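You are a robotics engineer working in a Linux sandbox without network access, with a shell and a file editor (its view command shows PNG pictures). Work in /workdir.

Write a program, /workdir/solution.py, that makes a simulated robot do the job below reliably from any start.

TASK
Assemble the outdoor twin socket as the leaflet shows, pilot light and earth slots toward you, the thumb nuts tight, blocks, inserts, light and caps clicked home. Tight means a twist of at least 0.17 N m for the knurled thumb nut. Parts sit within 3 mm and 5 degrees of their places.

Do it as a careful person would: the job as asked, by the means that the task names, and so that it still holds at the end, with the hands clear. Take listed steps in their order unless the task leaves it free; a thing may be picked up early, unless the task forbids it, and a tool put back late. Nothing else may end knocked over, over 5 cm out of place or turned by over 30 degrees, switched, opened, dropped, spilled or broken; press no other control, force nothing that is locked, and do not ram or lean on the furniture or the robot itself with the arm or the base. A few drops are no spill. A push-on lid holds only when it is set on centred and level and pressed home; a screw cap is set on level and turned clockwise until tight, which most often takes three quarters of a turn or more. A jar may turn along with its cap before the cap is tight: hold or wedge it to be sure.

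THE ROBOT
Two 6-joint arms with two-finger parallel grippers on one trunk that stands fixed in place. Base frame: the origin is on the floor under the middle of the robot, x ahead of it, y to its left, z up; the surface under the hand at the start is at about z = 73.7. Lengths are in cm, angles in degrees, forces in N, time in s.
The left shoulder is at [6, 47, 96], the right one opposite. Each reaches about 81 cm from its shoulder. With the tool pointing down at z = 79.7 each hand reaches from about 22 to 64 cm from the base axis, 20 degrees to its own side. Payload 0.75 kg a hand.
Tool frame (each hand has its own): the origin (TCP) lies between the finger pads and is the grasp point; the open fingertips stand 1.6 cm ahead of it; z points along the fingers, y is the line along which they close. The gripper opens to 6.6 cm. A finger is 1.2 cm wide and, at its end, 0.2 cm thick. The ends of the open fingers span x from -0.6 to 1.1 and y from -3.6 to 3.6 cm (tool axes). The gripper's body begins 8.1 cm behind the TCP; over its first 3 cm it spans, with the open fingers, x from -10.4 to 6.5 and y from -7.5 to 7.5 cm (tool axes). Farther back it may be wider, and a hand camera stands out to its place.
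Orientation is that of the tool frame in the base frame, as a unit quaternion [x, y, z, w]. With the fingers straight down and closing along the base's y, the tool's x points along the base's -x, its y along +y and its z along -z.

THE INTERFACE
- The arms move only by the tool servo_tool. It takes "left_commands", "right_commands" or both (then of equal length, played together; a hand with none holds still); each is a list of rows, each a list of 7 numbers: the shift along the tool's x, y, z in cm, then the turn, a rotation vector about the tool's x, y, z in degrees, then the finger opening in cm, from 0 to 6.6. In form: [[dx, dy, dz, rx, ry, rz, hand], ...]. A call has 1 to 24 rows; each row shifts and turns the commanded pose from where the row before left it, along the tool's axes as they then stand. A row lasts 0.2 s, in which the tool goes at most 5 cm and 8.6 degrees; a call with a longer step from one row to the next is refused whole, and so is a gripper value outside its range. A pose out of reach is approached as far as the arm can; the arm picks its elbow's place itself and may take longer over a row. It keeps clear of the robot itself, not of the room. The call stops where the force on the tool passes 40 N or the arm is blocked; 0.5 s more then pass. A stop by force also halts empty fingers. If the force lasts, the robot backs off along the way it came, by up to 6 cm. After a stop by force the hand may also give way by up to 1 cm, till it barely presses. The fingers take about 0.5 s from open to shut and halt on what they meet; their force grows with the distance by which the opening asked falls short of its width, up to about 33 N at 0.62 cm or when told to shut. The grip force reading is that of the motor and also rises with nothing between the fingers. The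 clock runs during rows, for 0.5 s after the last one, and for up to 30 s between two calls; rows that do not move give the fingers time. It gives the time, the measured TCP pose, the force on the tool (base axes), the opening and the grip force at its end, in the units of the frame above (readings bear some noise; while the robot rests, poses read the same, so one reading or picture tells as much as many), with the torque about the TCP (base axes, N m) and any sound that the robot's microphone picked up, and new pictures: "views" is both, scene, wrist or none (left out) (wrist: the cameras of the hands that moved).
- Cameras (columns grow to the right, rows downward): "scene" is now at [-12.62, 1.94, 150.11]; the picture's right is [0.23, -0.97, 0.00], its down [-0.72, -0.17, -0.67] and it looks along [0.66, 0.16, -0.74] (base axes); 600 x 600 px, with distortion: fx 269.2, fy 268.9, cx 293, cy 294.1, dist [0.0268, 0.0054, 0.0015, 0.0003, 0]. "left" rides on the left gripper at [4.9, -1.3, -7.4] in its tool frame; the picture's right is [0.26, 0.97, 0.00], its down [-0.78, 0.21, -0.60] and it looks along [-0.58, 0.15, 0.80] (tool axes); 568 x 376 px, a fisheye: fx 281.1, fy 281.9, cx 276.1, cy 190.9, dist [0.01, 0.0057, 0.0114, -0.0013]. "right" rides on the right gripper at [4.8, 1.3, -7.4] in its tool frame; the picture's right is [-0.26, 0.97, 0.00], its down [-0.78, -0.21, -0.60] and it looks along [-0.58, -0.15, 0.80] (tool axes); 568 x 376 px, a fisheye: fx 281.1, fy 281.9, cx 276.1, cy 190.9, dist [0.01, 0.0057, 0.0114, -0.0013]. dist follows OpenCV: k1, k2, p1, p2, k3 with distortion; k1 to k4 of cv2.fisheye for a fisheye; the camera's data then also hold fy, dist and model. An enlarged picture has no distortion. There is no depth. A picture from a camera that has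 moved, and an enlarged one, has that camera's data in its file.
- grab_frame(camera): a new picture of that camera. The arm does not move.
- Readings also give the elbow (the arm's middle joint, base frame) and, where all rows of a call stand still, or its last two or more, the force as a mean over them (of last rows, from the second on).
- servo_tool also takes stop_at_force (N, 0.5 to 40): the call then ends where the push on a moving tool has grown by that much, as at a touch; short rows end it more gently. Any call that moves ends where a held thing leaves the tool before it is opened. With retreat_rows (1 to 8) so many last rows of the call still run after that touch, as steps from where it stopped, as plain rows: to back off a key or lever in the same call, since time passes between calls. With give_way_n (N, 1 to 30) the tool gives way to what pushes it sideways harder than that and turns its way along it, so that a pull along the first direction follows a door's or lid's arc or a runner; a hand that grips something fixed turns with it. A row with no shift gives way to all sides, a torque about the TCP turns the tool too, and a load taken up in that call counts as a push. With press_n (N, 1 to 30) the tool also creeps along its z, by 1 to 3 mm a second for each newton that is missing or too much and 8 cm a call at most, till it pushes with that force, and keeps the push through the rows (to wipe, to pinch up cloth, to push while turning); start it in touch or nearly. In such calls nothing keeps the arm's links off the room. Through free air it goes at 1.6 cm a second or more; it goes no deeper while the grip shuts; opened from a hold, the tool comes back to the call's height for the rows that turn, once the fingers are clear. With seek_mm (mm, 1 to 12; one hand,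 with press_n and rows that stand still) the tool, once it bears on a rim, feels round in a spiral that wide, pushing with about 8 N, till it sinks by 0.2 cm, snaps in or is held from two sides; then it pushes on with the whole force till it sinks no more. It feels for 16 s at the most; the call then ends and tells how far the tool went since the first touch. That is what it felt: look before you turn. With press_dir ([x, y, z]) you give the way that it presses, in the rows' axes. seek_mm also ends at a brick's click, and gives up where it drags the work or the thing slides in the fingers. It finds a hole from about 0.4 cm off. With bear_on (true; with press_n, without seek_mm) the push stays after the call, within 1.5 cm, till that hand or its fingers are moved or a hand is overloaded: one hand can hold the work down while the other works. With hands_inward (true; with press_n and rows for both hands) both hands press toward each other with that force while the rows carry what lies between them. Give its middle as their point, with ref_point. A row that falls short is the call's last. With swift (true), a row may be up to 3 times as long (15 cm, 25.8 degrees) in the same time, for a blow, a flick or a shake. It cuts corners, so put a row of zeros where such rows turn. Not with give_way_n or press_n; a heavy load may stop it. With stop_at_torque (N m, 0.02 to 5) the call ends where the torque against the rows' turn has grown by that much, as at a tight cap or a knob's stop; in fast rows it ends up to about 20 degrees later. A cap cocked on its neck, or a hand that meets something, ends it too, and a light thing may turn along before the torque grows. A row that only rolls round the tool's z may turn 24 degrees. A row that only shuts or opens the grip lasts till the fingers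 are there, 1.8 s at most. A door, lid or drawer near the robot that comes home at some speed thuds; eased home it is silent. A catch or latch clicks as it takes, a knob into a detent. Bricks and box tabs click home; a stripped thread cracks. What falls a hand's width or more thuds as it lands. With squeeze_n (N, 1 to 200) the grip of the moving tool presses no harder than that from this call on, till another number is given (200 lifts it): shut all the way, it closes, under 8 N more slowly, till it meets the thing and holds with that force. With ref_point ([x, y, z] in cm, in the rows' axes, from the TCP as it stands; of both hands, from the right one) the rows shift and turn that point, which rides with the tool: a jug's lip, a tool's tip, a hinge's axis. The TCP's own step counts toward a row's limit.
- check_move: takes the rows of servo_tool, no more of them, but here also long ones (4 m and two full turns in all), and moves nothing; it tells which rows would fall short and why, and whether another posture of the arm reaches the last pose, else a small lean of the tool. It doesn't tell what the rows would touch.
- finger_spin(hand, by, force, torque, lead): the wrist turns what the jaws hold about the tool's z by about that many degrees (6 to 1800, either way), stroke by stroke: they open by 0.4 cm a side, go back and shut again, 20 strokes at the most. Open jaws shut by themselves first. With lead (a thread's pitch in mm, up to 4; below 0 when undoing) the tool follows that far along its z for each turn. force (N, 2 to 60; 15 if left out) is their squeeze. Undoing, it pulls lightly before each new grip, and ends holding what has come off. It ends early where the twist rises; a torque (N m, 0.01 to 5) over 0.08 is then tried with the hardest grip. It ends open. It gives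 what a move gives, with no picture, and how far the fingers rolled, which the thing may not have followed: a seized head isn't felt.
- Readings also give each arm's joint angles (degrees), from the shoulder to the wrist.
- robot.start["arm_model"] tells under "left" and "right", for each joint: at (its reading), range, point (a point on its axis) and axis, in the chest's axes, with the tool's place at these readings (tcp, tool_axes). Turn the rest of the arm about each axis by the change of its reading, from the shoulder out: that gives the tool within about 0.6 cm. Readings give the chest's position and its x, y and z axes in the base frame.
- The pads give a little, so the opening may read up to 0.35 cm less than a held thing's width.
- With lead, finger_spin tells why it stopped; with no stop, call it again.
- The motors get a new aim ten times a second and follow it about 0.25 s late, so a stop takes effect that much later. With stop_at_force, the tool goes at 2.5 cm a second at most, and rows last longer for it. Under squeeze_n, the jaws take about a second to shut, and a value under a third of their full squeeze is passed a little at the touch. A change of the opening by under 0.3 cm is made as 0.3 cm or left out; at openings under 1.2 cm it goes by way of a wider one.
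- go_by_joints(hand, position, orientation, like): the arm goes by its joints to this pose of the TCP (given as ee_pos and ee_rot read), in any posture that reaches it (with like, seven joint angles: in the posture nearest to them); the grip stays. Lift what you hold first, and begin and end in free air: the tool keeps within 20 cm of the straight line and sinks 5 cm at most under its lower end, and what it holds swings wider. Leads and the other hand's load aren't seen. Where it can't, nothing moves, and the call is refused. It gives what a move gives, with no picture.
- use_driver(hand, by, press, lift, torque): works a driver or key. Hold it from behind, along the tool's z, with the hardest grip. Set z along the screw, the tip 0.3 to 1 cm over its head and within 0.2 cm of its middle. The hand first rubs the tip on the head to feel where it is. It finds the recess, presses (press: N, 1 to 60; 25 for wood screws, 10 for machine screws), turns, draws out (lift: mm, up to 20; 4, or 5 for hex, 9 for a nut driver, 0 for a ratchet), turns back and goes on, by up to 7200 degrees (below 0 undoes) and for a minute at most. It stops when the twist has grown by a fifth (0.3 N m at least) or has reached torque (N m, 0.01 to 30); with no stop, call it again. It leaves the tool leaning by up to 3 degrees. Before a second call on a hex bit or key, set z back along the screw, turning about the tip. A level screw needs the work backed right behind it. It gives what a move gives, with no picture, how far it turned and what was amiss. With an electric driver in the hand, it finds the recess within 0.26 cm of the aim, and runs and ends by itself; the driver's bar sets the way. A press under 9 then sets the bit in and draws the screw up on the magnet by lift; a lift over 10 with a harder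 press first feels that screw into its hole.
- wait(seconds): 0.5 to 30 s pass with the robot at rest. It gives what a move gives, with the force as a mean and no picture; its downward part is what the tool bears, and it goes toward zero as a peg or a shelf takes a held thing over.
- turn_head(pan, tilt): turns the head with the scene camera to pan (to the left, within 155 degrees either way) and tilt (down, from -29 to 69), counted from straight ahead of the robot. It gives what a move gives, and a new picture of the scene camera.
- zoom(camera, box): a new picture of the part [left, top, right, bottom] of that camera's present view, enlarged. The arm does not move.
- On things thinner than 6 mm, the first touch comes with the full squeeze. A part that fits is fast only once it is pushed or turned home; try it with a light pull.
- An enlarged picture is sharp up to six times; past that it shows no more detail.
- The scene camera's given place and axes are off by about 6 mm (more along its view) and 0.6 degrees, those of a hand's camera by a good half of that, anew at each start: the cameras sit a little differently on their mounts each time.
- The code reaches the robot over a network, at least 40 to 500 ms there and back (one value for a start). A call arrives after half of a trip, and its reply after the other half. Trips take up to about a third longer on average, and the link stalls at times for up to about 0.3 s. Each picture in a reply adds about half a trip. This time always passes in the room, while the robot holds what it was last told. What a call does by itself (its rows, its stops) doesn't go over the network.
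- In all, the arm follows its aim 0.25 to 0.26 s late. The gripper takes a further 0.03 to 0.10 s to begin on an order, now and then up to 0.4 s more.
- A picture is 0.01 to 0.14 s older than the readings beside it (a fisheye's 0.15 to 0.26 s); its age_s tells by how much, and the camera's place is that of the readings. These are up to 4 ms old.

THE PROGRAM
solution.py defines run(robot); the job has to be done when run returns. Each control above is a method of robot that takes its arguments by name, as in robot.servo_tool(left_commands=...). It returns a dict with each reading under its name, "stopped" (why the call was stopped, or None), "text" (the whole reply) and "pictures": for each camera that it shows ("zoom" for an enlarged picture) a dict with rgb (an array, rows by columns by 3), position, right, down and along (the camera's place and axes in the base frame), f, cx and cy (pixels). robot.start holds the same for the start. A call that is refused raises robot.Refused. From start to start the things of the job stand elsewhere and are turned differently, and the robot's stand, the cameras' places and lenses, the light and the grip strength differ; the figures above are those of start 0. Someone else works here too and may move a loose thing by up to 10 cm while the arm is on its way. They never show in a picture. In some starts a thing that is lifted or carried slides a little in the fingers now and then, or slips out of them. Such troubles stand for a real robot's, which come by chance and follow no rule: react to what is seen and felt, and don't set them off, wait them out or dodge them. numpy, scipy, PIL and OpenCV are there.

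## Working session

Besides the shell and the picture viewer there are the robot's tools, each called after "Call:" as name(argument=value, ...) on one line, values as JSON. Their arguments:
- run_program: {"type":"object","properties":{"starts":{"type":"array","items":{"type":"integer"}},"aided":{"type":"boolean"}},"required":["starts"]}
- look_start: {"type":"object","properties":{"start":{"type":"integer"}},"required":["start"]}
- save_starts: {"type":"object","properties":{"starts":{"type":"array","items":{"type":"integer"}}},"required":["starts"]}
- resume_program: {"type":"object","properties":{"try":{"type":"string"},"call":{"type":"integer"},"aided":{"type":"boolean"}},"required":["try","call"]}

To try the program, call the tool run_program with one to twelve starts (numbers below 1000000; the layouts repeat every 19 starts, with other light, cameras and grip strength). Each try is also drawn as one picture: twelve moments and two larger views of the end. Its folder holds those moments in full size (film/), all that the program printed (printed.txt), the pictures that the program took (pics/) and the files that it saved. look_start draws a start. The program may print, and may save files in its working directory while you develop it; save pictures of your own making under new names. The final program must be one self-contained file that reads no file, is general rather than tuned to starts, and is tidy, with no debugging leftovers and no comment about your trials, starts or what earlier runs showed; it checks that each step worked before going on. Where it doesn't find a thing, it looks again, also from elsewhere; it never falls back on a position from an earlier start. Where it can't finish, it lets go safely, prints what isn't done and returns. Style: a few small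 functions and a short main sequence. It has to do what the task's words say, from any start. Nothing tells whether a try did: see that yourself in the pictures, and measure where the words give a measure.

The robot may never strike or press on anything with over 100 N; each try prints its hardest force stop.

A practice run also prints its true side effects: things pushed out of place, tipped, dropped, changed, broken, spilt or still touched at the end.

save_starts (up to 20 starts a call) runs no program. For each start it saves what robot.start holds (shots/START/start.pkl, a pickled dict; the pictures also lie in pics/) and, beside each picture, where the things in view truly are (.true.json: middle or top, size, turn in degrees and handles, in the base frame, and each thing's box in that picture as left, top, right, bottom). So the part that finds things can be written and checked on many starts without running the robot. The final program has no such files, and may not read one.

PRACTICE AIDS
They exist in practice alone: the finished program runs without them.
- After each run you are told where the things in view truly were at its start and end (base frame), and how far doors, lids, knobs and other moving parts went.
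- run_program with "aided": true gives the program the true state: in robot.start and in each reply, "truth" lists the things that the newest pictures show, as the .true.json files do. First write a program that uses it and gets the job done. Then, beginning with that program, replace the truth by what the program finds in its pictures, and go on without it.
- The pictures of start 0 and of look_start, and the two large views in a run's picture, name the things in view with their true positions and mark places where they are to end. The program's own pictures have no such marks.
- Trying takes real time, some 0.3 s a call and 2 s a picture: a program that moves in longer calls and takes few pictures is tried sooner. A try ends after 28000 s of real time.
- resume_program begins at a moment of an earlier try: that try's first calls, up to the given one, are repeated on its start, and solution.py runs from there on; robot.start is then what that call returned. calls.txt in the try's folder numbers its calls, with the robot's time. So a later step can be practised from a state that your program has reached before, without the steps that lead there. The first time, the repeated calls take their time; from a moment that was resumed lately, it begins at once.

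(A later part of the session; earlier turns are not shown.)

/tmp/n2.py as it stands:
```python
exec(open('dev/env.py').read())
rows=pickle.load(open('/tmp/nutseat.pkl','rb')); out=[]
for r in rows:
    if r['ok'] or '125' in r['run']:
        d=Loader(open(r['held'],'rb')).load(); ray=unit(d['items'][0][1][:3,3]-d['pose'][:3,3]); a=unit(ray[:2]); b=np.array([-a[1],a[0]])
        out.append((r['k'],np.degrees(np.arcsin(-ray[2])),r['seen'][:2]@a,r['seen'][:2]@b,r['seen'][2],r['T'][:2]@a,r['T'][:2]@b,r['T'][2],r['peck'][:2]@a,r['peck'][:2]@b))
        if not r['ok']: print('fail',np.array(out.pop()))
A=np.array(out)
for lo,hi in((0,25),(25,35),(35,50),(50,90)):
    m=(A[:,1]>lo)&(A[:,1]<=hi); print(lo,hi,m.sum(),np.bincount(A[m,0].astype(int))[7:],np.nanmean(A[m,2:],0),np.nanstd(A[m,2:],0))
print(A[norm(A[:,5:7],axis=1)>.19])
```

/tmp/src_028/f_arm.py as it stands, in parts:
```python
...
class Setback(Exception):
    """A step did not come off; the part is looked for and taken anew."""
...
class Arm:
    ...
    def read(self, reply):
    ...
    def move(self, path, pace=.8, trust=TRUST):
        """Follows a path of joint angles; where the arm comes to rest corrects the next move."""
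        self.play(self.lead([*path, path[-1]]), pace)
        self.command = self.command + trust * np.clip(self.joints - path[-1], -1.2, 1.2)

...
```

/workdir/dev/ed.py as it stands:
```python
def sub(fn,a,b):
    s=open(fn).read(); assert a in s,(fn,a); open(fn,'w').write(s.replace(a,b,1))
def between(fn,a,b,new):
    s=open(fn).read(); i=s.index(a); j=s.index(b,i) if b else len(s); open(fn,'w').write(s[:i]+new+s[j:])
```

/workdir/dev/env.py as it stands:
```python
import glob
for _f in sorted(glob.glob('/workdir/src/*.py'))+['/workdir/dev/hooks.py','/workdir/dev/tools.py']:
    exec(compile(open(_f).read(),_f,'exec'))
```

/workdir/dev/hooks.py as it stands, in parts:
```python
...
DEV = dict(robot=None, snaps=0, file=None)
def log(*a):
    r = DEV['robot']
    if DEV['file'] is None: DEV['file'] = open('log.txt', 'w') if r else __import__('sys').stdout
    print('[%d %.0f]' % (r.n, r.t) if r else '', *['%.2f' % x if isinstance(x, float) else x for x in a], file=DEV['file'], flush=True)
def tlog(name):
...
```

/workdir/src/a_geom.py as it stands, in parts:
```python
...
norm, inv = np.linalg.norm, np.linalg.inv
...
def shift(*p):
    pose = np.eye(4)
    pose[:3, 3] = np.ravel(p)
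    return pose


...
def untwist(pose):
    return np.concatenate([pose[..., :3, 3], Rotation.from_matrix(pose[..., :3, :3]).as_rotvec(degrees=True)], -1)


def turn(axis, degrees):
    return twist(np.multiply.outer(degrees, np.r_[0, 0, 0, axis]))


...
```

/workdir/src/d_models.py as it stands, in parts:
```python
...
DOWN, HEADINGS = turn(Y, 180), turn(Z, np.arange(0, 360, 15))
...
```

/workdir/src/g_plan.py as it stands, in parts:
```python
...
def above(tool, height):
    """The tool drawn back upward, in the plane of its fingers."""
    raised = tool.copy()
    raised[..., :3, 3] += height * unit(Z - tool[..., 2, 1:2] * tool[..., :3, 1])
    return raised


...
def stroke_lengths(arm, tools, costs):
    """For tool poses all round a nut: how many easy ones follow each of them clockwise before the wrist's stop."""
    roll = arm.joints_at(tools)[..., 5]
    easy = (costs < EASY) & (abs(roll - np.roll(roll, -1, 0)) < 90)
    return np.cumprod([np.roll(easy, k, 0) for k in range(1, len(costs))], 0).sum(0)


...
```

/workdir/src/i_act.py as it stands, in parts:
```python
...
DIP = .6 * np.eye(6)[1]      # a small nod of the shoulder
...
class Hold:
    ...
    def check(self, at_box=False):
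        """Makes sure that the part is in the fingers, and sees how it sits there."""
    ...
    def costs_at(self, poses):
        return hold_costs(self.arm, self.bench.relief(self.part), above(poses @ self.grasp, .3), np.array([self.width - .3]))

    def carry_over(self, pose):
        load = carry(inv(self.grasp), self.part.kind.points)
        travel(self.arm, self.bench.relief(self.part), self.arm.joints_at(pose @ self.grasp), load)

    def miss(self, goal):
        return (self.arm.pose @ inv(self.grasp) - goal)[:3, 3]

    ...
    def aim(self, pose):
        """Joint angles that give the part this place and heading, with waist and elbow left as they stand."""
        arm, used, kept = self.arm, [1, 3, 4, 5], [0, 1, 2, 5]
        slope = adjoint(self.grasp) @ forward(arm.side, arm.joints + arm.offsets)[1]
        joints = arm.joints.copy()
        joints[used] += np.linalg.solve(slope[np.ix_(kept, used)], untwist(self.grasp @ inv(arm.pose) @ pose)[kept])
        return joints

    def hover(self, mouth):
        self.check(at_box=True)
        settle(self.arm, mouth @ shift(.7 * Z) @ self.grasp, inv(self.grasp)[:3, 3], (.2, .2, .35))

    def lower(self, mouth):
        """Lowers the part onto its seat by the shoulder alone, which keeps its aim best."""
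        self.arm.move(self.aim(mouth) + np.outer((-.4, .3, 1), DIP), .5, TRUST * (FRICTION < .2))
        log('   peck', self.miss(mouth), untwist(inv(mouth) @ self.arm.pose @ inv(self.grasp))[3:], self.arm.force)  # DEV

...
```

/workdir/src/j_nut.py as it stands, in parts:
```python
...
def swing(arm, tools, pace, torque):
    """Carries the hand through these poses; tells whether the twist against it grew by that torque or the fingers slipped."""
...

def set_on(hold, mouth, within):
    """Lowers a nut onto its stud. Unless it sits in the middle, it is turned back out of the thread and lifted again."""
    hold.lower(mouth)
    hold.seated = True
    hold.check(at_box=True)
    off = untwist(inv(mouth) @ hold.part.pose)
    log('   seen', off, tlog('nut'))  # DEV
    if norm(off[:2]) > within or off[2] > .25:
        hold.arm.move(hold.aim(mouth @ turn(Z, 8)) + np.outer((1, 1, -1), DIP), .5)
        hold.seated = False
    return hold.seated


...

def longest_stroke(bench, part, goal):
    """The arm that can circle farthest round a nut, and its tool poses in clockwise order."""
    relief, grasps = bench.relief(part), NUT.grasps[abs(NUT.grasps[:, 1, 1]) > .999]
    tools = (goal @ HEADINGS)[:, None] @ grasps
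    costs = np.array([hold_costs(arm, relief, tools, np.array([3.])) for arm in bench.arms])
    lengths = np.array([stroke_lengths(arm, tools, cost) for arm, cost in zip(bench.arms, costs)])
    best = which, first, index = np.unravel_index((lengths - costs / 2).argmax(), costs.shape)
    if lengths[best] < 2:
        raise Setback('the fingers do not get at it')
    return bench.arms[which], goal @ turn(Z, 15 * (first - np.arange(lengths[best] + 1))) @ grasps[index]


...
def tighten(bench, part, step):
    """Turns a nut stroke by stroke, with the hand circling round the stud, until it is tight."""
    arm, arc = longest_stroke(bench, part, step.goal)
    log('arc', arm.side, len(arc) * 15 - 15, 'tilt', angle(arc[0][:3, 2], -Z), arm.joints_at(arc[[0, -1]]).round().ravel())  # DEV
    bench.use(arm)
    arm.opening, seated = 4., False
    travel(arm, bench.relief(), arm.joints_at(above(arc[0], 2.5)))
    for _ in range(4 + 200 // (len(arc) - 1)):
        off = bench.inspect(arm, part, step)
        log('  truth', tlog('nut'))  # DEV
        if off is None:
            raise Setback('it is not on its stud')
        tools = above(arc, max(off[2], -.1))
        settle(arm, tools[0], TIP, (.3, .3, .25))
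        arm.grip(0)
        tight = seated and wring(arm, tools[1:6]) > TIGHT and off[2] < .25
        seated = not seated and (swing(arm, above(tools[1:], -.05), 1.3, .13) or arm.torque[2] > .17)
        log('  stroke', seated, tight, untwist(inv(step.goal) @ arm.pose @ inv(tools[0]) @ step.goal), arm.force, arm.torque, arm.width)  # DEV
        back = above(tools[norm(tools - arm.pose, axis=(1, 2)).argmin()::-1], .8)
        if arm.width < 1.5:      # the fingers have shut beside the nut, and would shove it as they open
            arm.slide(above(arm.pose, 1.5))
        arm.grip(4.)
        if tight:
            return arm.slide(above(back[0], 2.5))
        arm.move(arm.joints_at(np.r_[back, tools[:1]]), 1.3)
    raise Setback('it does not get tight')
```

```bash
cd /workdir && cat >> /tmp/n2.py <<'E'
A=A[np.isfinite(A).all(1)&(A[:,7]<2)]
t=np.tan(np.radians(A[:,1])); e=A[:,5]-A[:,2]
print('raw sd',e.std(), 'lateral', (A[:,6]-A[:,3]).std())
for z0 in (.08,.12,.15):
  for g in (.6,.8,1):
    r=e-g*(A[:,4]+z0)/t; print(z0,g,'%.3f %.3f'%(r.mean(),r.std()),np.sort(abs(r))[-3:], 'rejected', (np.hypot(A[:,2]+g*(A[:,4]+z0)/t,A[:,3])>.17).sum())
E
python /tmp/n2.py 2>&1 | tail -10
```

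```text
raw sd 0.10942398200619312 lateral 0.10045978306078664
0.08 0.6 0.039 0.098 [0.253 0.291 0.292] rejected 7
0.08 0.8 0.044 0.099 [0.263 0.289 0.305] rejected 10
0.08 1 0.048 0.102 [0.273 0.286 0.318] rejected 14
0.12 0.6 0.020 0.100 [0.27  0.273 0.311] rejected 8
0.12 0.8 0.018 0.103 [0.245 0.28  0.314] rejected 9
0.12 1 0.016 0.109 [0.269 0.288 0.317] rejected 9
0.15 0.6 0.005 0.102 [0.259 0.289 0.325] rejected 7
0.15 0.8 -0.001 0.107 [0.262 0.288 0.332] rejected 8
0.15 1 -0.008 0.115 [0.272 0.34  0.341] rejected 12
```

```bash
cd /workdir && cat > /tmp/e.py <<'E'
exec(open('dev/ed.py').read())
N='src/j_nut.py'
between(N,"def set_on(","def longest_stroke(",'''def way_back(arm, tools):
    return tools[norm(tools - arm.pose, axis=(1, 2)).argmin()::-1]


def set_on(hold, mouth, arc, within):
    """Lowers a nut onto its stud and turns it. Unless the thread keeps it in the middle, it is turned back and lifted."""
    arm = hold.arm
    hold.lower(mouth)
    hold.seated = True
    hold.check(at_box=True)
    sight = (hold.part.pose - arm.pose @ arm.mount)[:3, 3]
    too_high = np.clip(hold.miss(mouth)[2] + .12, -.3, .3)      # as it rests on the stud, its distance was misjudged
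    hold.grasp = inv(hold.part.pose) @ shift(.7 * too_high * sight / sight[2]) @ arm.pose
    log('   seen', untwist(inv(mouth) @ arm.pose @ inv(hold.grasp)), tlog('nut'))  # DEV
    if norm(hold.miss(mouth)[:2]) < within and hold.miss(mouth)[2] < .05:
        tools = shift((hold.miss(mouth)[2] - .3) * Z) @ mouth @ arc @ hold.grasp
        swing(arm, tools, .9, .2)
        log('first stroke', len(arc) * 10, untwist(shift(.52 * Z) @ inv(mouth) @ arm.pose @ inv(hold.grasp)), arm.force, arm.torque)  # DEV
        if norm(hold.miss(mouth)[:2]) < within + .09:
            return True
        swing(arm, way_back(arm, tools), .9, 1.)
    arm.move(hold.aim(mouth @ turn(Z, 8)) + np.outer((1, 1, -1), DIP), .5)
    hold.seated = False
    return False


def start_nut(hold, goal, entry):
    """Sets a nut on its stud and gives it the first turn."""
    mouth = goal @ shift(entry * Z)
    hold.carry_over(shift(2 * Z) @ mouth)
    for _ in range(4):
        hold.hover(mouth)
        length = stroke_lengths(hold.arm, goal @ HEADINGS @ hold.grasp, hold.costs_at(goal @ HEADINGS))[0]
        if any(set_on(hold, mouth, turn(Z, -np.arange(0, 15 * length + 1, 10)), within) for within in (.16, .18, .2, .2)):
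            return
    raise Setback('it does not go on')


''')
sub(N,"back = above(tools[norm(tools - arm.pose, axis=(1, 2)).argmin()::-1], .8)","back = above(way_back(arm, tools), .8)")
E
python /tmp/e.py; dev/lg.sh 032_start123 . 'settle|_peer|_box' | awk -F'[][ ]' '$2>=245 && $2<=262 || $2>=365 && $2<=410' | cut -c1-150;  dev/lg.sh 032_start129 . 'settle|_peer|_box' | awk -F'[][ ]' '$2>=260 && $2<=305' | cut -c1-150
```

```text
[246 448] #070_held 0.69 [0.03 0.01 -0.02 -0.07 -1.05 0.17] n 216 w 2.50 
[246 448] place 13 2 10.51 [-14. -5. 0. 0. 0. -30.] [73. 60. 56. -43. 78. 114.]
[250 455] #071_held 0.67 [-0.01 0.01 0.01 -0.41 -0.43 -0.56] n 218 w 2.50 
[255 461] put [1.6 -0.33 0.66]
[255 461] SETBACK something lies in the way 
[260 470] #072_held 0.75 [0.06 0.01 0.01 -0.5 3.52 -0.03] n 217 w 2.50 
[262 473] put [0.07 0.11 0.07]
[367 633] #095_examine grommet tilt 82 [0.16 0.45 0.15 0.45 0.14 0.44]
[369 638] #096_examine grommet tilt 88 [0.28 0.46 0.17 0.31 0.13 0.31]
[369 638] plan right cost 14.8 take 4.9 w 3.20 tilt 49 skew [-0. -0. -0.] [2. 28. 140. 85. 49. 8.]
[372 644] #097_pick 0.46 100 [-0. 0.47 1.07 0.47 -1.22 -0.01]
[376 649] gripped 0.00 of 3.20 force 24.60 off [-0.12 0. -0.01 -0. -0.28 0.]
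[376 649] SETBACK it is not in the fingers 
[377 650] limp [-17.38 -35.01 0.98] [-0.2 0.7 -0.6] [-0.03 -0.03 -0.07]
[393 659] GONE grommet [-17.37 -34.5 1.06] True
[405 676] found grommet [-13.23 -1.84 0.57] tilt 89 score 0.40
[408 689] #099_examine grommet tilt 89 [0.5 0.87 0.3 0.81 0.24 0.63]
[408 689] plan left cost 15.3 take 1.1 w 3.20 tilt 8 skew [0. 0. 0.] [-54. 55. 58. -3. 74. -43.]
[263 462] #077_examine grommet tilt 0 [-0.07 0.07 -0.09 0.07 -0.1 0.06]
[267 470] #078_examine grommet tilt 90 [0.28 0.58 0.25 0.54 0.25 0.53]
[271 481] #079_examine grommet tilt 89 [0.26 0.31 0.25 0.23 0.24 0.18]
[271 481] SETBACK no grasp takes it to its place 
[287 493] GONE grommet [12.56 -18.71 0.7] False
[299 510] found grommet [-5.41 -21.62 1.59] tilt 179 score 0.30
[301 522] #081_examine grommet tilt 0 [0.48 0.87 0.34 0.61 0.31 0.57]
[301 522] plan right cost 2.7 take 0.2 w 1.10 tilt 9 skew [-0. 0. -0.] [35. 38. 86. 2. 66. 7.]
[304 528] #082_pick 0.84 124 [0.01 -0.03 -0.01 0. 0.04 -0.01]
```

```bash
cd /workdir && ls && wc -l src/*.py && cat dev/final.sh dev/build.sh dev/sum.sh && cat src/j_nut.py src/k_main.py
```

```text
dev
pics
runs
shots
solution.py
src
start0
  168 src/a_geom.py
   31 src/b_kin.py
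  186 src/c_view.py
  262 src/d_models.py
  144 src/e_find.py
  165 src/f_arm.py
  221 src/g_plan.py
  265 src/h_bench.py
  167 src/i_act.py
  106 src/j_nut.py
  234 src/k_main.py
 1949 total
#!/bin/bash
# the finished program: no development lines
cd /workdir; cat src/*.py | grep -v '# DEV$' > solution.py; python -c "exec(open('/workdir/solution.py').read())"; wc solution.py
#!/bin/bash
# build.sh STOP  -> dev build
cd /workdir; (cat src/*.py dev/hooks.py; echo "STOP = ${1:-16}"; cat ${2:-dev/e14.py}) > solution.py; python -c "exec(open('/workdir/solution.py').read())"
#!/bin/bash
for r in runs/$1*; do n=${r#runs/}; echo "== $n snaps $(grep -c 'heard: snap' $r/log.txt) pecks $(grep -c ' peck ' $r/log.txt) grips $(grep -c gripped $r/log.txt) strokes $(grep -c ' stroke ' $r/log.txt) $(grep CHECKPOINT $r/log.txt | tail -1)"
dev/lg.sh $n 'SETBACK|GONE|SHOVED|SLID|heard|Trace|Error|make room|>>' 'heard: snap$|torque grew' | cut -c1-150
echo "   wring: $(grep wring $r/log.txt | sed -E 's/.*wring \[([^]]*)\].*/\1/' | awk '{m=0;for(i=1;i<=NF;i++)if($i>m)m=$i; printf "%s ",m}')  click N: $(grep -A1 'heard: snap' $r/log.txt | grep push | sed -E 's/.*\[([^]]*)\].*/\1/' | awk '{printf "%.0f ",$3}')"; done


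# ---------------------------------------------------------------- the thumb nuts

TIGHT = .22      # N m: the twist that is asked for, and the wrist's own friction


def swing(arm, tools, pace, torque):
    """Carries the hand through these poses; tells whether the twist against it grew by that torque or the fingers slipped."""
    try:
        arm.play(arm.lead(arm.joints_at(tools)), pace, stop_at_torque=torque)
    except Setback as why:
        if 'torque' not in str(why) and 'left the tool' not in str(why):
            raise
        return True
    return False


def way_back(arm, tools):
    return tools[norm(tools - arm.pose, axis=(1, 2)).argmin()::-1]


def set_on(hold, mouth, arc, within):
    """Lowers a nut onto its stud and turns it. Unless the thread keeps it in the middle, it is turned back and lifted."""
    arm = hold.arm
    hold.lower(mouth)
    hold.seated = True
    hold.check(at_box=True)
    sight = (hold.part.pose - arm.pose @ arm.mount)[:3, 3]
    too_high = np.clip(hold.miss(mouth)[2] + .12, -.3, .3)      # as it rests on the stud, its distance was misjudged
    hold.grasp = inv(hold.part.pose) @ shift(.7 * too_high * sight / sight[2]) @ arm.pose
    log('   seen', untwist(inv(mouth) @ arm.pose @ inv(hold.grasp)), tlog('nut'))  # DEV
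    if norm(hold.miss(mouth)[:2]) < within and hold.miss(mouth)[2] < .05:
        tools = shift((hold.miss(mouth)[2] - .3) * Z) @ mouth @ arc @ hold.grasp
        swing(arm, tools, .9, .2)
        log('first stroke', len(arc) * 10, untwist(shift(.52 * Z) @ inv(mouth) @ arm.pose @ inv(hold.grasp)), arm.force, arm.torque)  # DEV
        if norm(hold.miss(mouth)[:2]) < within + .09:
            return True
        swing(arm, way_back(arm, tools), .9, 1.)
    arm.move(hold.aim(mouth @ turn(Z, 8)) + np.outer((1, 1, -1), DIP), .5)
    hold.seated = False
    return False


def start_nut(hold, goal, entry):
    """Sets a nut on its stud and gives it the first turn."""
    mouth = goal @ shift(entry * Z)
    hold.carry_over(shift(2 * Z) @ mouth)
    for _ in range(4):
        hold.hover(mouth)
        length = stroke_lengths(hold.arm, goal @ HEADINGS @ hold.grasp, hold.costs_at(goal @ HEADINGS))[0]
        if any(set_on(hold, mouth, turn(Z, -np.arange(0, 15 * length + 1, 10)), within) for within in (.16, .18, .2, .2)):
            return
    raise Setback('it does not go on')


def longest_stroke(bench, part, goal):
    """The arm that can circle farthest round a nut, and its tool poses in clockwise order."""
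    relief, grasps = bench.relief(part), NUT.grasps[abs(NUT.grasps[:, 1, 1]) > .999]
    tools = (goal @ HEADINGS)[:, None] @ grasps
    costs = np.array([hold_costs(arm, relief, tools, np.array([3.])) for arm in bench.arms])
    lengths = np.array([stroke_lengths(arm, tools, cost) for arm, cost in zip(bench.arms, costs)])
    best = which, first, index = np.unravel_index((lengths - costs / 2).argmax(), costs.shape)
    if lengths[best] < 2:
        raise Setback('the fingers do not get at it')
    return bench.arms[which], goal @ turn(Z, 15 * (first - np.arange(lengths[best] + 1))) @ grasps[index]


def wring(arm, tools):
    """Turns a seated nut on in small steps until it is well tight or the fingers slide off; gives the greatest twist felt."""
    twists = []
    for tool in tools:
        slid = swing(arm, tool[None], .5, 1.)
        twists.append(arm.torque[2])
        if slid or twists[-1] > 1.3 * TIGHT:
            break
    log('  wring', np.array(twists), arm.width)  # DEV
    return max(twists)


def tighten(bench, part, step):
    """Turns a nut stroke by stroke, with the hand circling round the stud, until it is tight."""
    arm, arc = longest_stroke(bench, part, step.goal)
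    log('arc', arm.side, len(arc) * 15 - 15, 'tilt', angle(arc[0][:3, 2], -Z), arm.joints_at(arc[[0, -1]]).round().ravel())  # DEV
    bench.use(arm)
    arm.opening, seated = 4., False
    travel(arm, bench.relief(), arm.joints_at(above(arc[0], 2.5)))
    for _ in range(4 + 200 // (len(arc) - 1)):
        off = bench.inspect(arm, part, step)
        log('  truth', tlog('nut'))  # DEV
        if off is None:
            raise Setback('it is not on its stud')
        tools = above(arc, max(off[2], -.1))
        settle(arm, tools[0], TIP, (.3, .3, .25))
        arm.grip(0)
        tight = seated and wring(arm, tools[1:6]) > TIGHT and off[2] < .25
        seated = not seated and (swing(arm, above(tools[1:], -.05), 1.3, .13) or arm.torque[2] > .17)
        log('  stroke', seated, tight, untwist(inv(step.goal) @ arm.pose @ inv(tools[0]) @ step.goal), arm.force, arm.torque, arm.width)  # DEV
        back = above(way_back(arm, tools), .8)
        if arm.width < 1.5:      # the fingers have shut beside the nut, and would shove it as they open
            arm.slide(above(arm.pose, 1.5))
        arm.grip(4.)
        if tight:
            return arm.slide(above(back[0], 2.5))
        arm.move(arm.joints_at(np.r_[back, tools[:1]]), 1.3)
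    raise Setback('it does not get tight')


# ---------------------------------------------------------------- the job

def fetch(bench, part, goals):
    """Takes a part so that it can go to one of the goals; gives the hold and that goal."""
    for _ in range(5):
        bench.confirm(part)
        plan = plan_moves(bench.arms, bench.relief(part), part, goals)
        reach_for(bench, part, plan)
        hold = Hold(bench, part, plan)
        best = np.argmin(plan.costs + hold.costs_at(plan.poses).clip(0, 12) / 2)
        log('place', best, len(goals), plan.costs[best], untwist(plan.poses[best]), hold.arm.joints_at(plan.poses[best] @ hold.grasp).round())  # DEV
        if best < len(goals):
            return hold, goals[best]
        hold.put_down(plan.poses[best])
    raise Setback('no grasp takes it to its place')


def set_aside(bench, part):
    """Moves a part to a near place where one arm gets at it well, off the patch that both arms share."""
    far = reaches(bench.arms)
    penalties = (far - 59).clip(0) / 2 + norm(PLACES - part.middle, axis=1) / 8 + 2 * (far.max(0) < 62)
    goals = free_poses(bench.relief(), part.kind, HEADINGS @ part.kind.stops[0], [*penalties] * 2)
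    if not len(goals):
        raise Setback('there is no room for it')
    hold, pose = fetch(bench, part, goals)
    hold.put_down(pose)


def take_cost(bench, part, steps_done=(), without=()):
    things = bench.things(part, *without) + [(step.kind.shape, step.goal) for step in steps_done]
    return takes(bench.arms, Relief(things), part)[0].min()


def make_room(bench, part):
    """Sets aside a neighbour if the hands hardly get at a part for it."""
    near = [other for other in bench.loose() if other.kind.radius < 5 and norm(other.middle - part.middle) < 9]
    if take_cost(bench, part) > take_cost(bench, part, without=near) + 7:
        easiest = min(near, key=lambda other: take_cost(bench, other) + norm(other.middle - part.middle))
        log('make room', easiest.kind.name, easiest.middle)  # DEV
        if easiest is not part:
            set_aside(bench, easiest)


def get_rid_of(bench, hold):
    """Puts down what is in the fingers and not yet in its seat, if it can where it lay before; tells whether that came off."""
    part, arm = hold.part, hold.arm
    with contextlib.suppress(*TROUBLE):
        poses = np.r_[[hold.origin], stops_for(bench.arms, bench.relief(part), part.kind)]
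        for _ in range(3 * (hold.has_it() and not hold.seated)):
            costs = hold.costs_at(poses) + sum(20 * (norm((poses - spot)[:, :2, 3], axis=1) < 6) for spot in hold.spots)
            costs[0] -= 3
            with contextlib.suppress(Blocked):
                arm.slide(shift(3 * Z) @ arm.pose)
                hold.put_down(poses[costs.argmin()])
                return True
    with contextlib.suppress(*TROUBLE):
        hold.let_go()
    return False


def recover(bench):
    """After a setback: frees and lifts the hands, and sees what has moved."""
    if bench.hold:
        part = bench.hold.part
        part.dropped, bench.hold = not get_rid_of(bench, bench.hold), None
    for arm in bench.arms:
        with contextlib.suppress(*TROUBLE):
            if not arm.resting:
                arm.grip(max(arm.opening, arm.width + PLAY * (arm.opening == 0)))
                arm.slide(above(arm.pose, 3))
    with contextlib.suppress(*TROUBLE):
        bench.take_stock()


def clear_the_back(bench):
    """Brings forward the parts that are hard to get at, or will be as the socket grows."""
    for _ in range(8):
        threatened = {}
        for part in bench.loose():
            if norm(part.middle) < 20 and part.middle[0] > 0:
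                last = max(k for k, step in enumerate(STEPS) if step.kind is part.kind)
                if take_cost(bench, part, STEPS[:last]) > 5:
                    threatened[part] = take_cost(bench, part)
        log('threatened', [(p.kind.name, p.middle, round(c, 1)) for p, c in threatened.items()])  # DEV
        if np.isinf(min(threatened.values(), default=np.inf)):
            return
        try:
            set_aside(bench, min(threatened, key=threatened.get))
        except Setback:
            log('SETBACK', traceback.format_exc().split(':')[-1].strip())  # DEV
            recover(bench)


def go_over(bench, ways, opening):
    """Brings a hand over the easiest of these poses of the fingertips; gives that arm and its tool pose."""
    relief, tools = bench.relief(), ways.reshape(-1, 4, 4) @ DOWN @ shift(-TIP)
    costs = np.array([hold_costs(arm, relief, tools, np.array([opening - PLAY])) for arm in bench.arms])
    which, best = np.unravel_index(costs.argmin(), costs.shape)
    arm, tool = bench.arms[which], tools[best]
    if np.isinf(costs.min()):
        raise Setback('the fingers do not get at it')
    log('go over', costs.min(1))  # DEV
    bench.use(arm)
    arm.opening, arm.clicked = opening, False
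    travel(arm, relief, arm.joints_at(above(tool, 2)))
    return arm, tool


def push_home(bench, part, most):
    """Presses on the top of a seated part with the fingertips; gives the arm."""
    kind = part.kind
    spots = carry(part.pose, kind.height * Z[None] if kind.radius < 5 else rect(4.65, 5.6, min(kind.height, PLATE)))
    ways = turn(Z, np.arange(0, 360, 20))[:, None, None] @ turn(Y, np.arange(0, 46, 5))[:, None] @ HEADINGS[::2]
    arm, tool = go_over(bench, shift(spots[spots[:, 2].argmax()] + .9 * Z) @ ways, .6)
    bench.sight_box(arm, arm.look(part.middle, 8))
    settle(arm, tool, TIP, (.15, .15, .3))
    arm.slide(above(tool, -.9), .1, trust=0)
    press(arm, bench.box, TIP, most)
    arm.slide(above(tool, 3))
    arm.grip(OPEN)
    part.clicked = arm.clicked
    return arm


def bring(bench, part, step):
    """Takes a loose part to its seat and presses it in; gives the arm."""
    make_room(bench, part)
    hold, goal = fetch(bench, part, step.goal @ part.kind.twins)
    if part.kind is NUT:
        start_nut(hold, goal, step.entry)
    else:
        hold.insert(goal, step.entry)
        press(hold.arm, bench.box, inv(hold.grasp)[:3, 3] if step.clicks else TIP, 29 if step.clicks else 10)
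    hold.let_go()
    return hold.arm


def finish(bench, arm, part, step):
    """Makes sure that a seated part is home: tight, clicked or level. What bears three hard pushes has clicked unheard."""
    for pushes in itertools.count():
        off = bench.inspect(arm, part, step)
        if off is None:
            raise Setback('it is not in its seat')
        if part.kind is NUT:
            return tighten(bench, part, step)
        if part.clicked and step.clicks or pushes >= 3 * step.clicks and off[2] < .25 and norm(off[3:5]) < 4:
            return
        if pushes == 4:
            part.stuck = not part.stuck      # it is taken out again after every other such attempt
            raise Setback('it does not go home')
        arm = push_home(bench, part, 34 if step.clicks else 14 + 4 * pushes)


def carry_out(bench, listed):
    """Does one step of the leaflet, from where an earlier attempt has left the part."""
    step = listed._replace(goal=bench.box @ listed.goal)
    part, arm = bench.nearest(step.kind, step.goal), None
    if part.at_box and not part.stuck:
        for looker, _ in itertools.islice(bench.close_ups(part.middle, 13 + step.kind.radius, 8), 1):
            arm = None if bench.inspect(looker, part, step) is None else looker
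    finish(bench, arm or bring(bench, part, step), part, step)
    part.pose, part.fitted = step.goal, True


def too_far(bench):
    """Whether the arms hardly get down to one of the seats in the box."""
    for k, step in enumerate(STEPS[:len(SEATS)]):
        relief = Relief(bench.things() + [(done.kind.shape, done.goal) for done in STEPS[:k]])
        log('seat costs', [goal_costs(arm, relief, step.kind, step.goal[None]).min().round(1) for arm in bench.arms])  # DEV
        if all(goal_costs(arm, relief, step.kind, step.goal[None]).min() > 7 for arm in bench.arms):
            return True
    return False


def draw_nearer(bench):
    """Takes the mat by one of the box's end stops and draws it about 3 cm toward the robot."""
    ways = turn(X, np.arange(-60, 61, 4))[:, None] @ turn(Z, [90, 270])
    arm, tool = go_over(bench, np.array([shift(0, a * 9.3, .3) @ ways for a in SIGNS]), 6.)
    bench.sight_box(arm, arm.look(carry(tool, [TIP])[0], 10))
    settle(arm, tool, TIP, (.25, .25, .2))
    arm.grip(0)
    if abs(arm.width - 5) > .4:
        raise Setback('the fingers have missed the stop')
    with contextlib.suppress(Setback):
        arm.slide(shift(-5 * X) @ tool, .1, trust=0)
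    log('drawn', (arm.pose - tool)[:3, 3], arm.force)  # DEV
    arm.release(6.)
    bench.use(None)


def get_bearings(bench):
    """Finds the parts that the head sees, and calibrates the arms."""
    bench.survey()
    for arm in bench.arms:
        bench.calibrate(arm)


def prepare(bench):
    """Finds the other parts, and makes sure that all stay within reach."""
    bench.search(KIT, EVERYWHERE[1:])
    clear_the_back(bench)


def persist(bench, action, *details):
    """Does something, trying anew after setbacks; tells whether it is done."""
    for arm in bench.arms:
        arm.tried.clear()
    for _ in range(10):
        try:
            action(bench, *details)
            return True
        except TROUBLE as why:
            log('SETBACK', why, '' if isinstance(why, Setback) else traceback.format_exc())  # DEV
            trouble = why
            recover(bench)
    print(f'Giving up: {trouble}.')
    return False


def get_ready(bench):
    actions = [Bench.find_jig, get_bearings]
    if not all(persist(bench, action) for action in actions):
        return False
    return all(persist(bench, action) for action in [draw_nearer, *actions] * too_far(bench) + [prepare])


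def run(robot):
    bench = Bench(robot)
    ready = get_ready(bench)
    left = list(itertools.dropwhile(lambda step: ready and persist(bench, carry_out, step), STEPS))
    persist(bench, Bench.use, None)
    print('Not done: ' + ', '.join(step.kind.name for step in left) if left else 'The socket is assembled.')
```

```bash
cd /workdir && cat src/h_bench.py
```

```text
# ---------------------------------------------------------------- the bench

KIT = {PANEL: 1, GASKET: 1, **dict.fromkeys(BLOCKS.values(), 1), NUT: 4, CAP: 2, INSERT: 2, LIGHT: 1, GROMMET: 2}
AHEAD = (48, 0, 75)      # the middle of what the hands reach, in the base frame
NOOKS = [(11, -5, 0), (11, 6, 0)]      # what the box hides from the head
EVERYWHERE = [None, *NOOKS, *((x, y, 0) for y in (-16, -29, -42, -3, 10, 23, 36) for x in (-14, -1, 12))]


class Part:
    def __init__(self, kind, pose):
        self.kind, self.pose = kind, pose
        self.fitted = self.clicked = self.dropped = self.stuck = False

    @property
    def middle(self):
        return middle_of(self.kind, self.pose)

    @property
    def foot(self):
        return foot_of(self.kind, self.pose)

    @property
    def at_box(self):
        return (abs(self.middle[:2]) < (5.4, 9)).all()


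class Bench:
    """The robot and what it knows of the things before it."""

    def __init__(self, robot):
        self.robot, self.parts, self.refuted, self.hold, self.box = robot, [], [], None, np.eye(4)
        self.arms = [Arm(robot, side) for side in ('left', 'right')]
        self.gazes = collections.deque([(0, 52), (20, 48), (-20, 48), (0, 40)])
        self.head = self.jig = self.leaflet = None

    def head_view(self, point, radius):
        picture = enlarge(self.robot, 'scene', carry(inv(self.head) @ self.jig, [point])[0], radius)
        return View(picture, inv(self.jig) @ picture_pose(picture))

    def find_jig(self):
        """Tries the box at each large blue patch, and then fits the whole jig and the leaflet."""
        for arm in self.arms:
            arm.move([arm.rest])
        pan, tilt = self.gazes[0]
        self.head, self.jig = picture_pose(self.robot.turn_head(pan=pan, tilt=tilt)['pictures']['scene']), shift(AHEAD)
        view = self.head_view((0, 0, 0), 52)
        _, _, sizes, middles = cv2.connectedComponentsWithStats(view.likeness(PANEL.colour).astype(np.uint8))
        guesses = view.on_plane(middles[np.argsort(-sizes[:, 4])[1:5]], 3) - 3 * Z
        fits = [self.head_view(at + 3 * Z, 16).locate(BOX, shift(at), doubt([1.5, 1.5, 1.5, .6, .6, 7]), 4000) for at in guesses]
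        box = max(fits, key=lambda fit: fit.score)
        if box.match < .55:
            self.gazes.rotate(-1)
            raise Setback('the box is not to be seen')
        self.jig = self.jig @ view.locate(BOX_ON_JIG, box.pose, 9 * inv(box.info) + doubt([.1] * 6)).pose
        self.leaflet = find_leaflet(self.head_view((20, -10, 0), 36))
        level = shift(self.jig[:3, 3]) @ turn(Z, untwist(self.jig)[5])
        for arm in self.arms:
            arm.set_base(inv(level))
        self.parts = []
        log('jig', untwist(self.jig), box.match, 'leaflet', untwist(self.leaflet))  # DEV

    def things(self, *but):
        return [*((p.kind.shape, p.pose) for p in self.parts if p not in but), (BOX, self.box),
                (JIG, np.eye(4)), (BACK, np.eye(4)), (LEAFLET, self.leaflet), *((BODY, arm.base) for arm in self.arms)]

    def relief(self, but=None):
        return Relief(self.things(but))

    def explained(self, view, but=None):
        for thing in self.things(but):
            view.explain(*thing)
        return view

    def missing(self, kind):
        return KIT[kind] - sum(part.kind is kind for part in self.parts)

    def loose(self, kind=None):
        return [part for part in self.parts if not part.fitted and kind in (None, part.kind)]

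    def collect(self, views, places, radius):
        """Adds the missing parts that these views show round these places."""
        sights = [(min(views, key=lambda v: abs(v.project([at]) / v.size - .5).max()), at, radius) for at in np.array(places, float)]
        for kind in filter(self.missing, KIT):
            least = .15 if kind.colour[2] and kind is not NUT else .28      # mat and table look like grey and brass
            for fit in spot(kind, sights, self.missing(kind) + 2, 3):
                part = Part(kind, fit.pose)
                apart = all(shape.distance(carry(inv(pose), [part.middle]))[0] > .2 for shape, pose in self.things())
                doubts = sum(other.kind is kind and same_place(kind, other.pose, part.pose) for other in self.refuted)
                if self.missing(kind) and apart and fit.score > least + .05 * doubts ** 2:
                    self.parts.append(part)
                    log('found', kind.name, part.middle, 'tilt %d score %.2f' % (angle(fit.pose[:3, 2], Z), fit.score))  # DEV
                    for view in views:
                        view.explain(kind.shape, fit.pose)

    def survey(self):
        """Looks for the missing parts from the head."""
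        self.use(None)
        view = self.head_view((0, 0, 0), 52)
        view.covers = [(part.kind.shape, part.pose, 0) for part in self.parts]
        self.jig = self.jig @ view.locate(BOX_ON_JIG, np.eye(4), doubt([.5, .5, .02, .02, .02, 1])).pose
        views = [self.explained(self.head_view((x, y, 0), 19)) for x in (-9, 11) for y in (-34, -12, 10, 30)]
        self.collect(views, [(x, y, 0) for x in (-14, 0, 14) for y in range(-41, 40, 14)], 7.5)

    def peer(self, place):
        """Looks for the missing parts round a place with a hand's camera."""
        places = np.array([(*place[:2], z) for z in levels(*place + ring(3, n=4))])
        for _, view in itertools.islice(self.close_ups(places[-1], 21, 12), 1):
            self.collect([self.explained(view)], places, 8.)
            snap('peer', view, [(p.kind.shape, p.pose) for p in self.loose()], place)  # DEV

    def search(self, kinds, places):
        """Looks at these places in turn (None: from the head) while a part of these kinds is missing."""
        for place in places:
            if any(map(self.missing, kinds)):
                self.survey() if place is None else self.peer(place)

    def lose(self, part):
        """Looks for a part that is not where it should be, first round that place."""
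        self.parts.remove(part)
        self.search([part.kind], [part.middle])
        self.refuted.append(part)
        self.search([part.kind], EVERYWHERE)

    def seems_gone(self, part):
        self.use(None)
        view = self.head_view(part.middle, 15)
        view.covers = [(shape, pose, .1) for shape, pose in self.things(part) if shape is not JIG]
        fit = view.locate(part.kind.shape, part.pose, leeway(part.kind, part.pose, (.5, .5, .1, .5, .5, 3)), 600)
        return fit.count > 40 and weigh(view, part.kind, fit).score < .1

    def take_stock(self):
        """Checks from the head that the loose parts lie where they did, and looks for those that do not."""
        for part in [part for part in self.loose() if not part.at_box and (part.dropped or self.seems_gone(part))]:
            log('GONE', part.kind.name, part.middle, part.dropped)  # DEV
            self.lose(part)

    def confirm(self, part):
        if part.dropped or not self.examine(part):
            self.lose(part)
            raise Setback('it is not where it was')

    def nearest(self, kind, goal):
        if not self.loose(kind):
            self.refuted.clear()
            self.search([kind], EVERYWHERE)
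        if not self.loose(kind):
            raise Setback('it is not to be seen')
        return min(self.loose(kind), key=lambda part: norm(part.middle - goal[:3, 3]))

    def use(self, arm):
        """Sends the other arm out of the way."""
        for other in self.arms:
            if other is not arm and not other.resting:
                travel(other, self.relief(), other.rest)

    def tip(self, change):
        """Takes note that the box has tipped onto one of its stops, or off it again."""
        change = change if angle((change @ self.box)[:3, 2], Z) > 2.5 else inv(self.box)
        self.box = change @ self.box
        for part in self.parts:
            if part.at_box or part.fitted:
                part.pose = change @ part.pose
        raise Setback('the box has tipped')

    def sight_box(self, arm, view, drift=1.):
        """Calibrates the arm on the box and what is fitted to it, if this view shows them well."""
        shape, play = Shape(BOX.step).add(BOX, self.box), doubt(drift * np.array([.06, .06, .04, 0, 0, .2]))
        for part in self.parts:
            if part.fitted:
                shape.add(part.kind.shape, part.pose)
        fit = view.locate(shape, np.eye(4), view.cov + 4 * play + doubt([.05] * 3 + [.25] * 3, view.pose))
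        shoved = view.locate(shape, np.eye(4), view.cov + doubt([.6, .6, .4, 2, 4, 2]), 3000)
        if drift and shoved.count > 100 and shoved.match > max(fit.match + .1, .55):
            log('SHOVED', fit.match, shoved.match, untwist(shoved.pose))  # DEV
            if angle(shoved.pose[:3, 2], Z) > (1.5 if angle(self.box[:3, 2], Z) > 1 else 3):
                self.tip(shoved.pose)
            fit, play = shoved, doubt([.6, .6, .05, 0, 0, 2])
        snap('box', view, [(shape, fit.pose)], fit.match, fit.count, untwist(fit.pose))  # DEV
        if fit.match > .4 and fit.count > 30:
            for each in self.arms:
                each.cov[:6, :6] += play
            arm.learn(view, fit, view.joints, .4 * drift)
            change = arm.camera_at(view.joints)[0] @ inv(view.pose)
            for other in self.arms:
                if fit is shoved and other is not arm:
                    other.base = change @ other.base
            view.pose, view.covers = change @ view.pose, [(shape, change @ pose, grow) for shape, pose, grow in view.covers]

    def calibrate(self, arm):
        """Shows the box and its own fingers to the hand's camera, in postures as unlike as can be."""
        self.use(arm)
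        relief = self.relief()
        tools, costs, _ = viewpoints(arm, relief, 6 * Z, 20)
        postures = arm.joints_at(tools[costs < costs.min() + 3])
        chosen = [postures[postures[:, 5].argmin()]]
        for _ in range(5):
            chosen.append(postures[norm((postures[:, None] - chosen) * (0, 0, 0, 1, 1, .4), axis=2).min(1).argmax()])
        for k, joints in enumerate(sorted(chosen, key=lambda q: q[5])):
            arm.opening = OPEN if k % 2 else 3.
            travel(arm, relief, joints)
            arm.grip(arm.opening)
            view = arm.look(3 * Z, 14)
            fingers, tool = fingers_shape(round(arm.width, 2)), view.covers.pop()[1]
            fit = view.locate(fingers, tool, doubt([.05] * 6) + adjoint(arm.mount) @ arm.cov[12:, 12:] @ adjoint(arm.mount).T)
            snap('fingers', view, [(fingers, fit.pose)], fit.match, untwist(inv(tool) @ fit.pose))  # DEV
            arm.learn(view, fit, None)
            view.covers.append((fingers, fit.pose, .12))
            self.sight_box(arm, view, drift=0)
        log('calibrated', arm.side, untwist(inv(arm.base)), arm.offsets, untwist(inv(arm.given_mount) @ arm.mount))  # DEV

    def close_ups(self, point, distance, radius):
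        """Yields the arm that sees this point best and its view of it, from another side each time."""
        relief = self.relief()
        options = [(arm, *viewpoints(arm, relief, point, distance)) for arm in self.arms]
        arm, tools, costs, directions = min(options, key=lambda o: np.sort(o[2])[:60].clip(0, 20).mean() + .7 * o[0].resting)
        self.use(arm)
        costs += RNG.uniform(0, .3, len(costs))
        while np.isfinite(costs.min()):
            best = np.argmin(costs + abs(arm.joints_at(tools) - arm.joints).max(1) / 200)
            costs += 32 * (directions @ directions[best] - .75).clip(0)
            arm.opening = OPEN
            travel(arm, relief, arm.joints_at(tools[best]))
            yield arm, arm.look(point, radius)

    def examine(self, part):
        """Finds out just how a part lies, from several sides if one leaves it unclear."""
        kind, ways = part.kind, []
        for least, (_, view) in zip((.1, .18, .26), self.close_ups(part.middle, 12 + kind.radius * 1.5, kind.field)):
            self.explained(view, part)
            if ways:
                fits = [seat_fit(view, kind, way.pose) for way in ways]
                ways = [fit._replace(score=fit.score + way.score) for fit, way in zip(fits, ways)]
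            else:
                known = seat_fit(view, kind, part.pose)
                ways = [known._replace(score=known.score + .02), *spot(kind, [(view, part.foot, 2.)], 1, 7)]
                best = max(ways, key=lambda way: way.score)
                ways += [seat_fit(view, kind, pose) for pose in best.pose @ kind.lookalikes if best.match < .72 or kind is GROMMET]
            ways = [way._replace(score=way.score - .1 * (kind is GROMMET and grooved(view, way.pose))) for way in ways]
            ways.sort(key=lambda way: -way.score)
            ways = [way for k, way in enumerate(ways) if not any(same_attitude(kind, way.pose, w.pose, 20) for w in ways[:k])]
            snap('examine', view, [(kind.shape, w.pose) for w in ways[:1]], kind.name, 'tilt %d' % angle(ways[0].pose[:3, 2], Z), np.array([(w.score, w.match) for w in ways[:3]]).ravel())  # DEV
            if ways[0].score < least:
                ways = []
                continue
            part.pose = ways[0].pose
            if len(ways) == 1 or ways[0].score > ways[1].score + .05:
                break
        return bool(ways)

    def inspect(self, arm, part, step):
        """How a part sits in its seat, as a twist from its goal; None if it is not there."""
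        kind, view = part.kind, arm.look(middle_of(part.kind, step.goal), max(8, part.kind.radius + 2))
        view.covers.append((kind.shape, part.pose, .2))
        self.sight_box(arm, view)
        view.covers[1:] = [(shape, pose, -.05) for shape, pose in self.things(part)]
        guesses = [part.pose, *(shift(share * step.entry * Z) @ step.goal for share in (0, .3, .6))]
        fit = max((view.locate(kind.shape, guess, doubt([.1, .1, .2, 2, 2, 2]), 600) for guess in guesses), key=lambda f: f.proof)
        off = min(untwist(inv(step.goal) @ fit.pose @ kind.twins), key=norm)
        snap('inspect', view, [(kind.shape, fit.pose)], kind.name, fit.match, fit.count, weigh(view, kind, fit).score, off)  # DEV
        if fit.match > .45 and (part.clicked or kind is NUT or weigh(view, kind, fit).score > .21):
            part.pose, part.dropped = fit.pose, False
            if norm(off[:2]) < .4 and norm(off[3:5]) < 9 and off[2] < step.entry:
                return off
```

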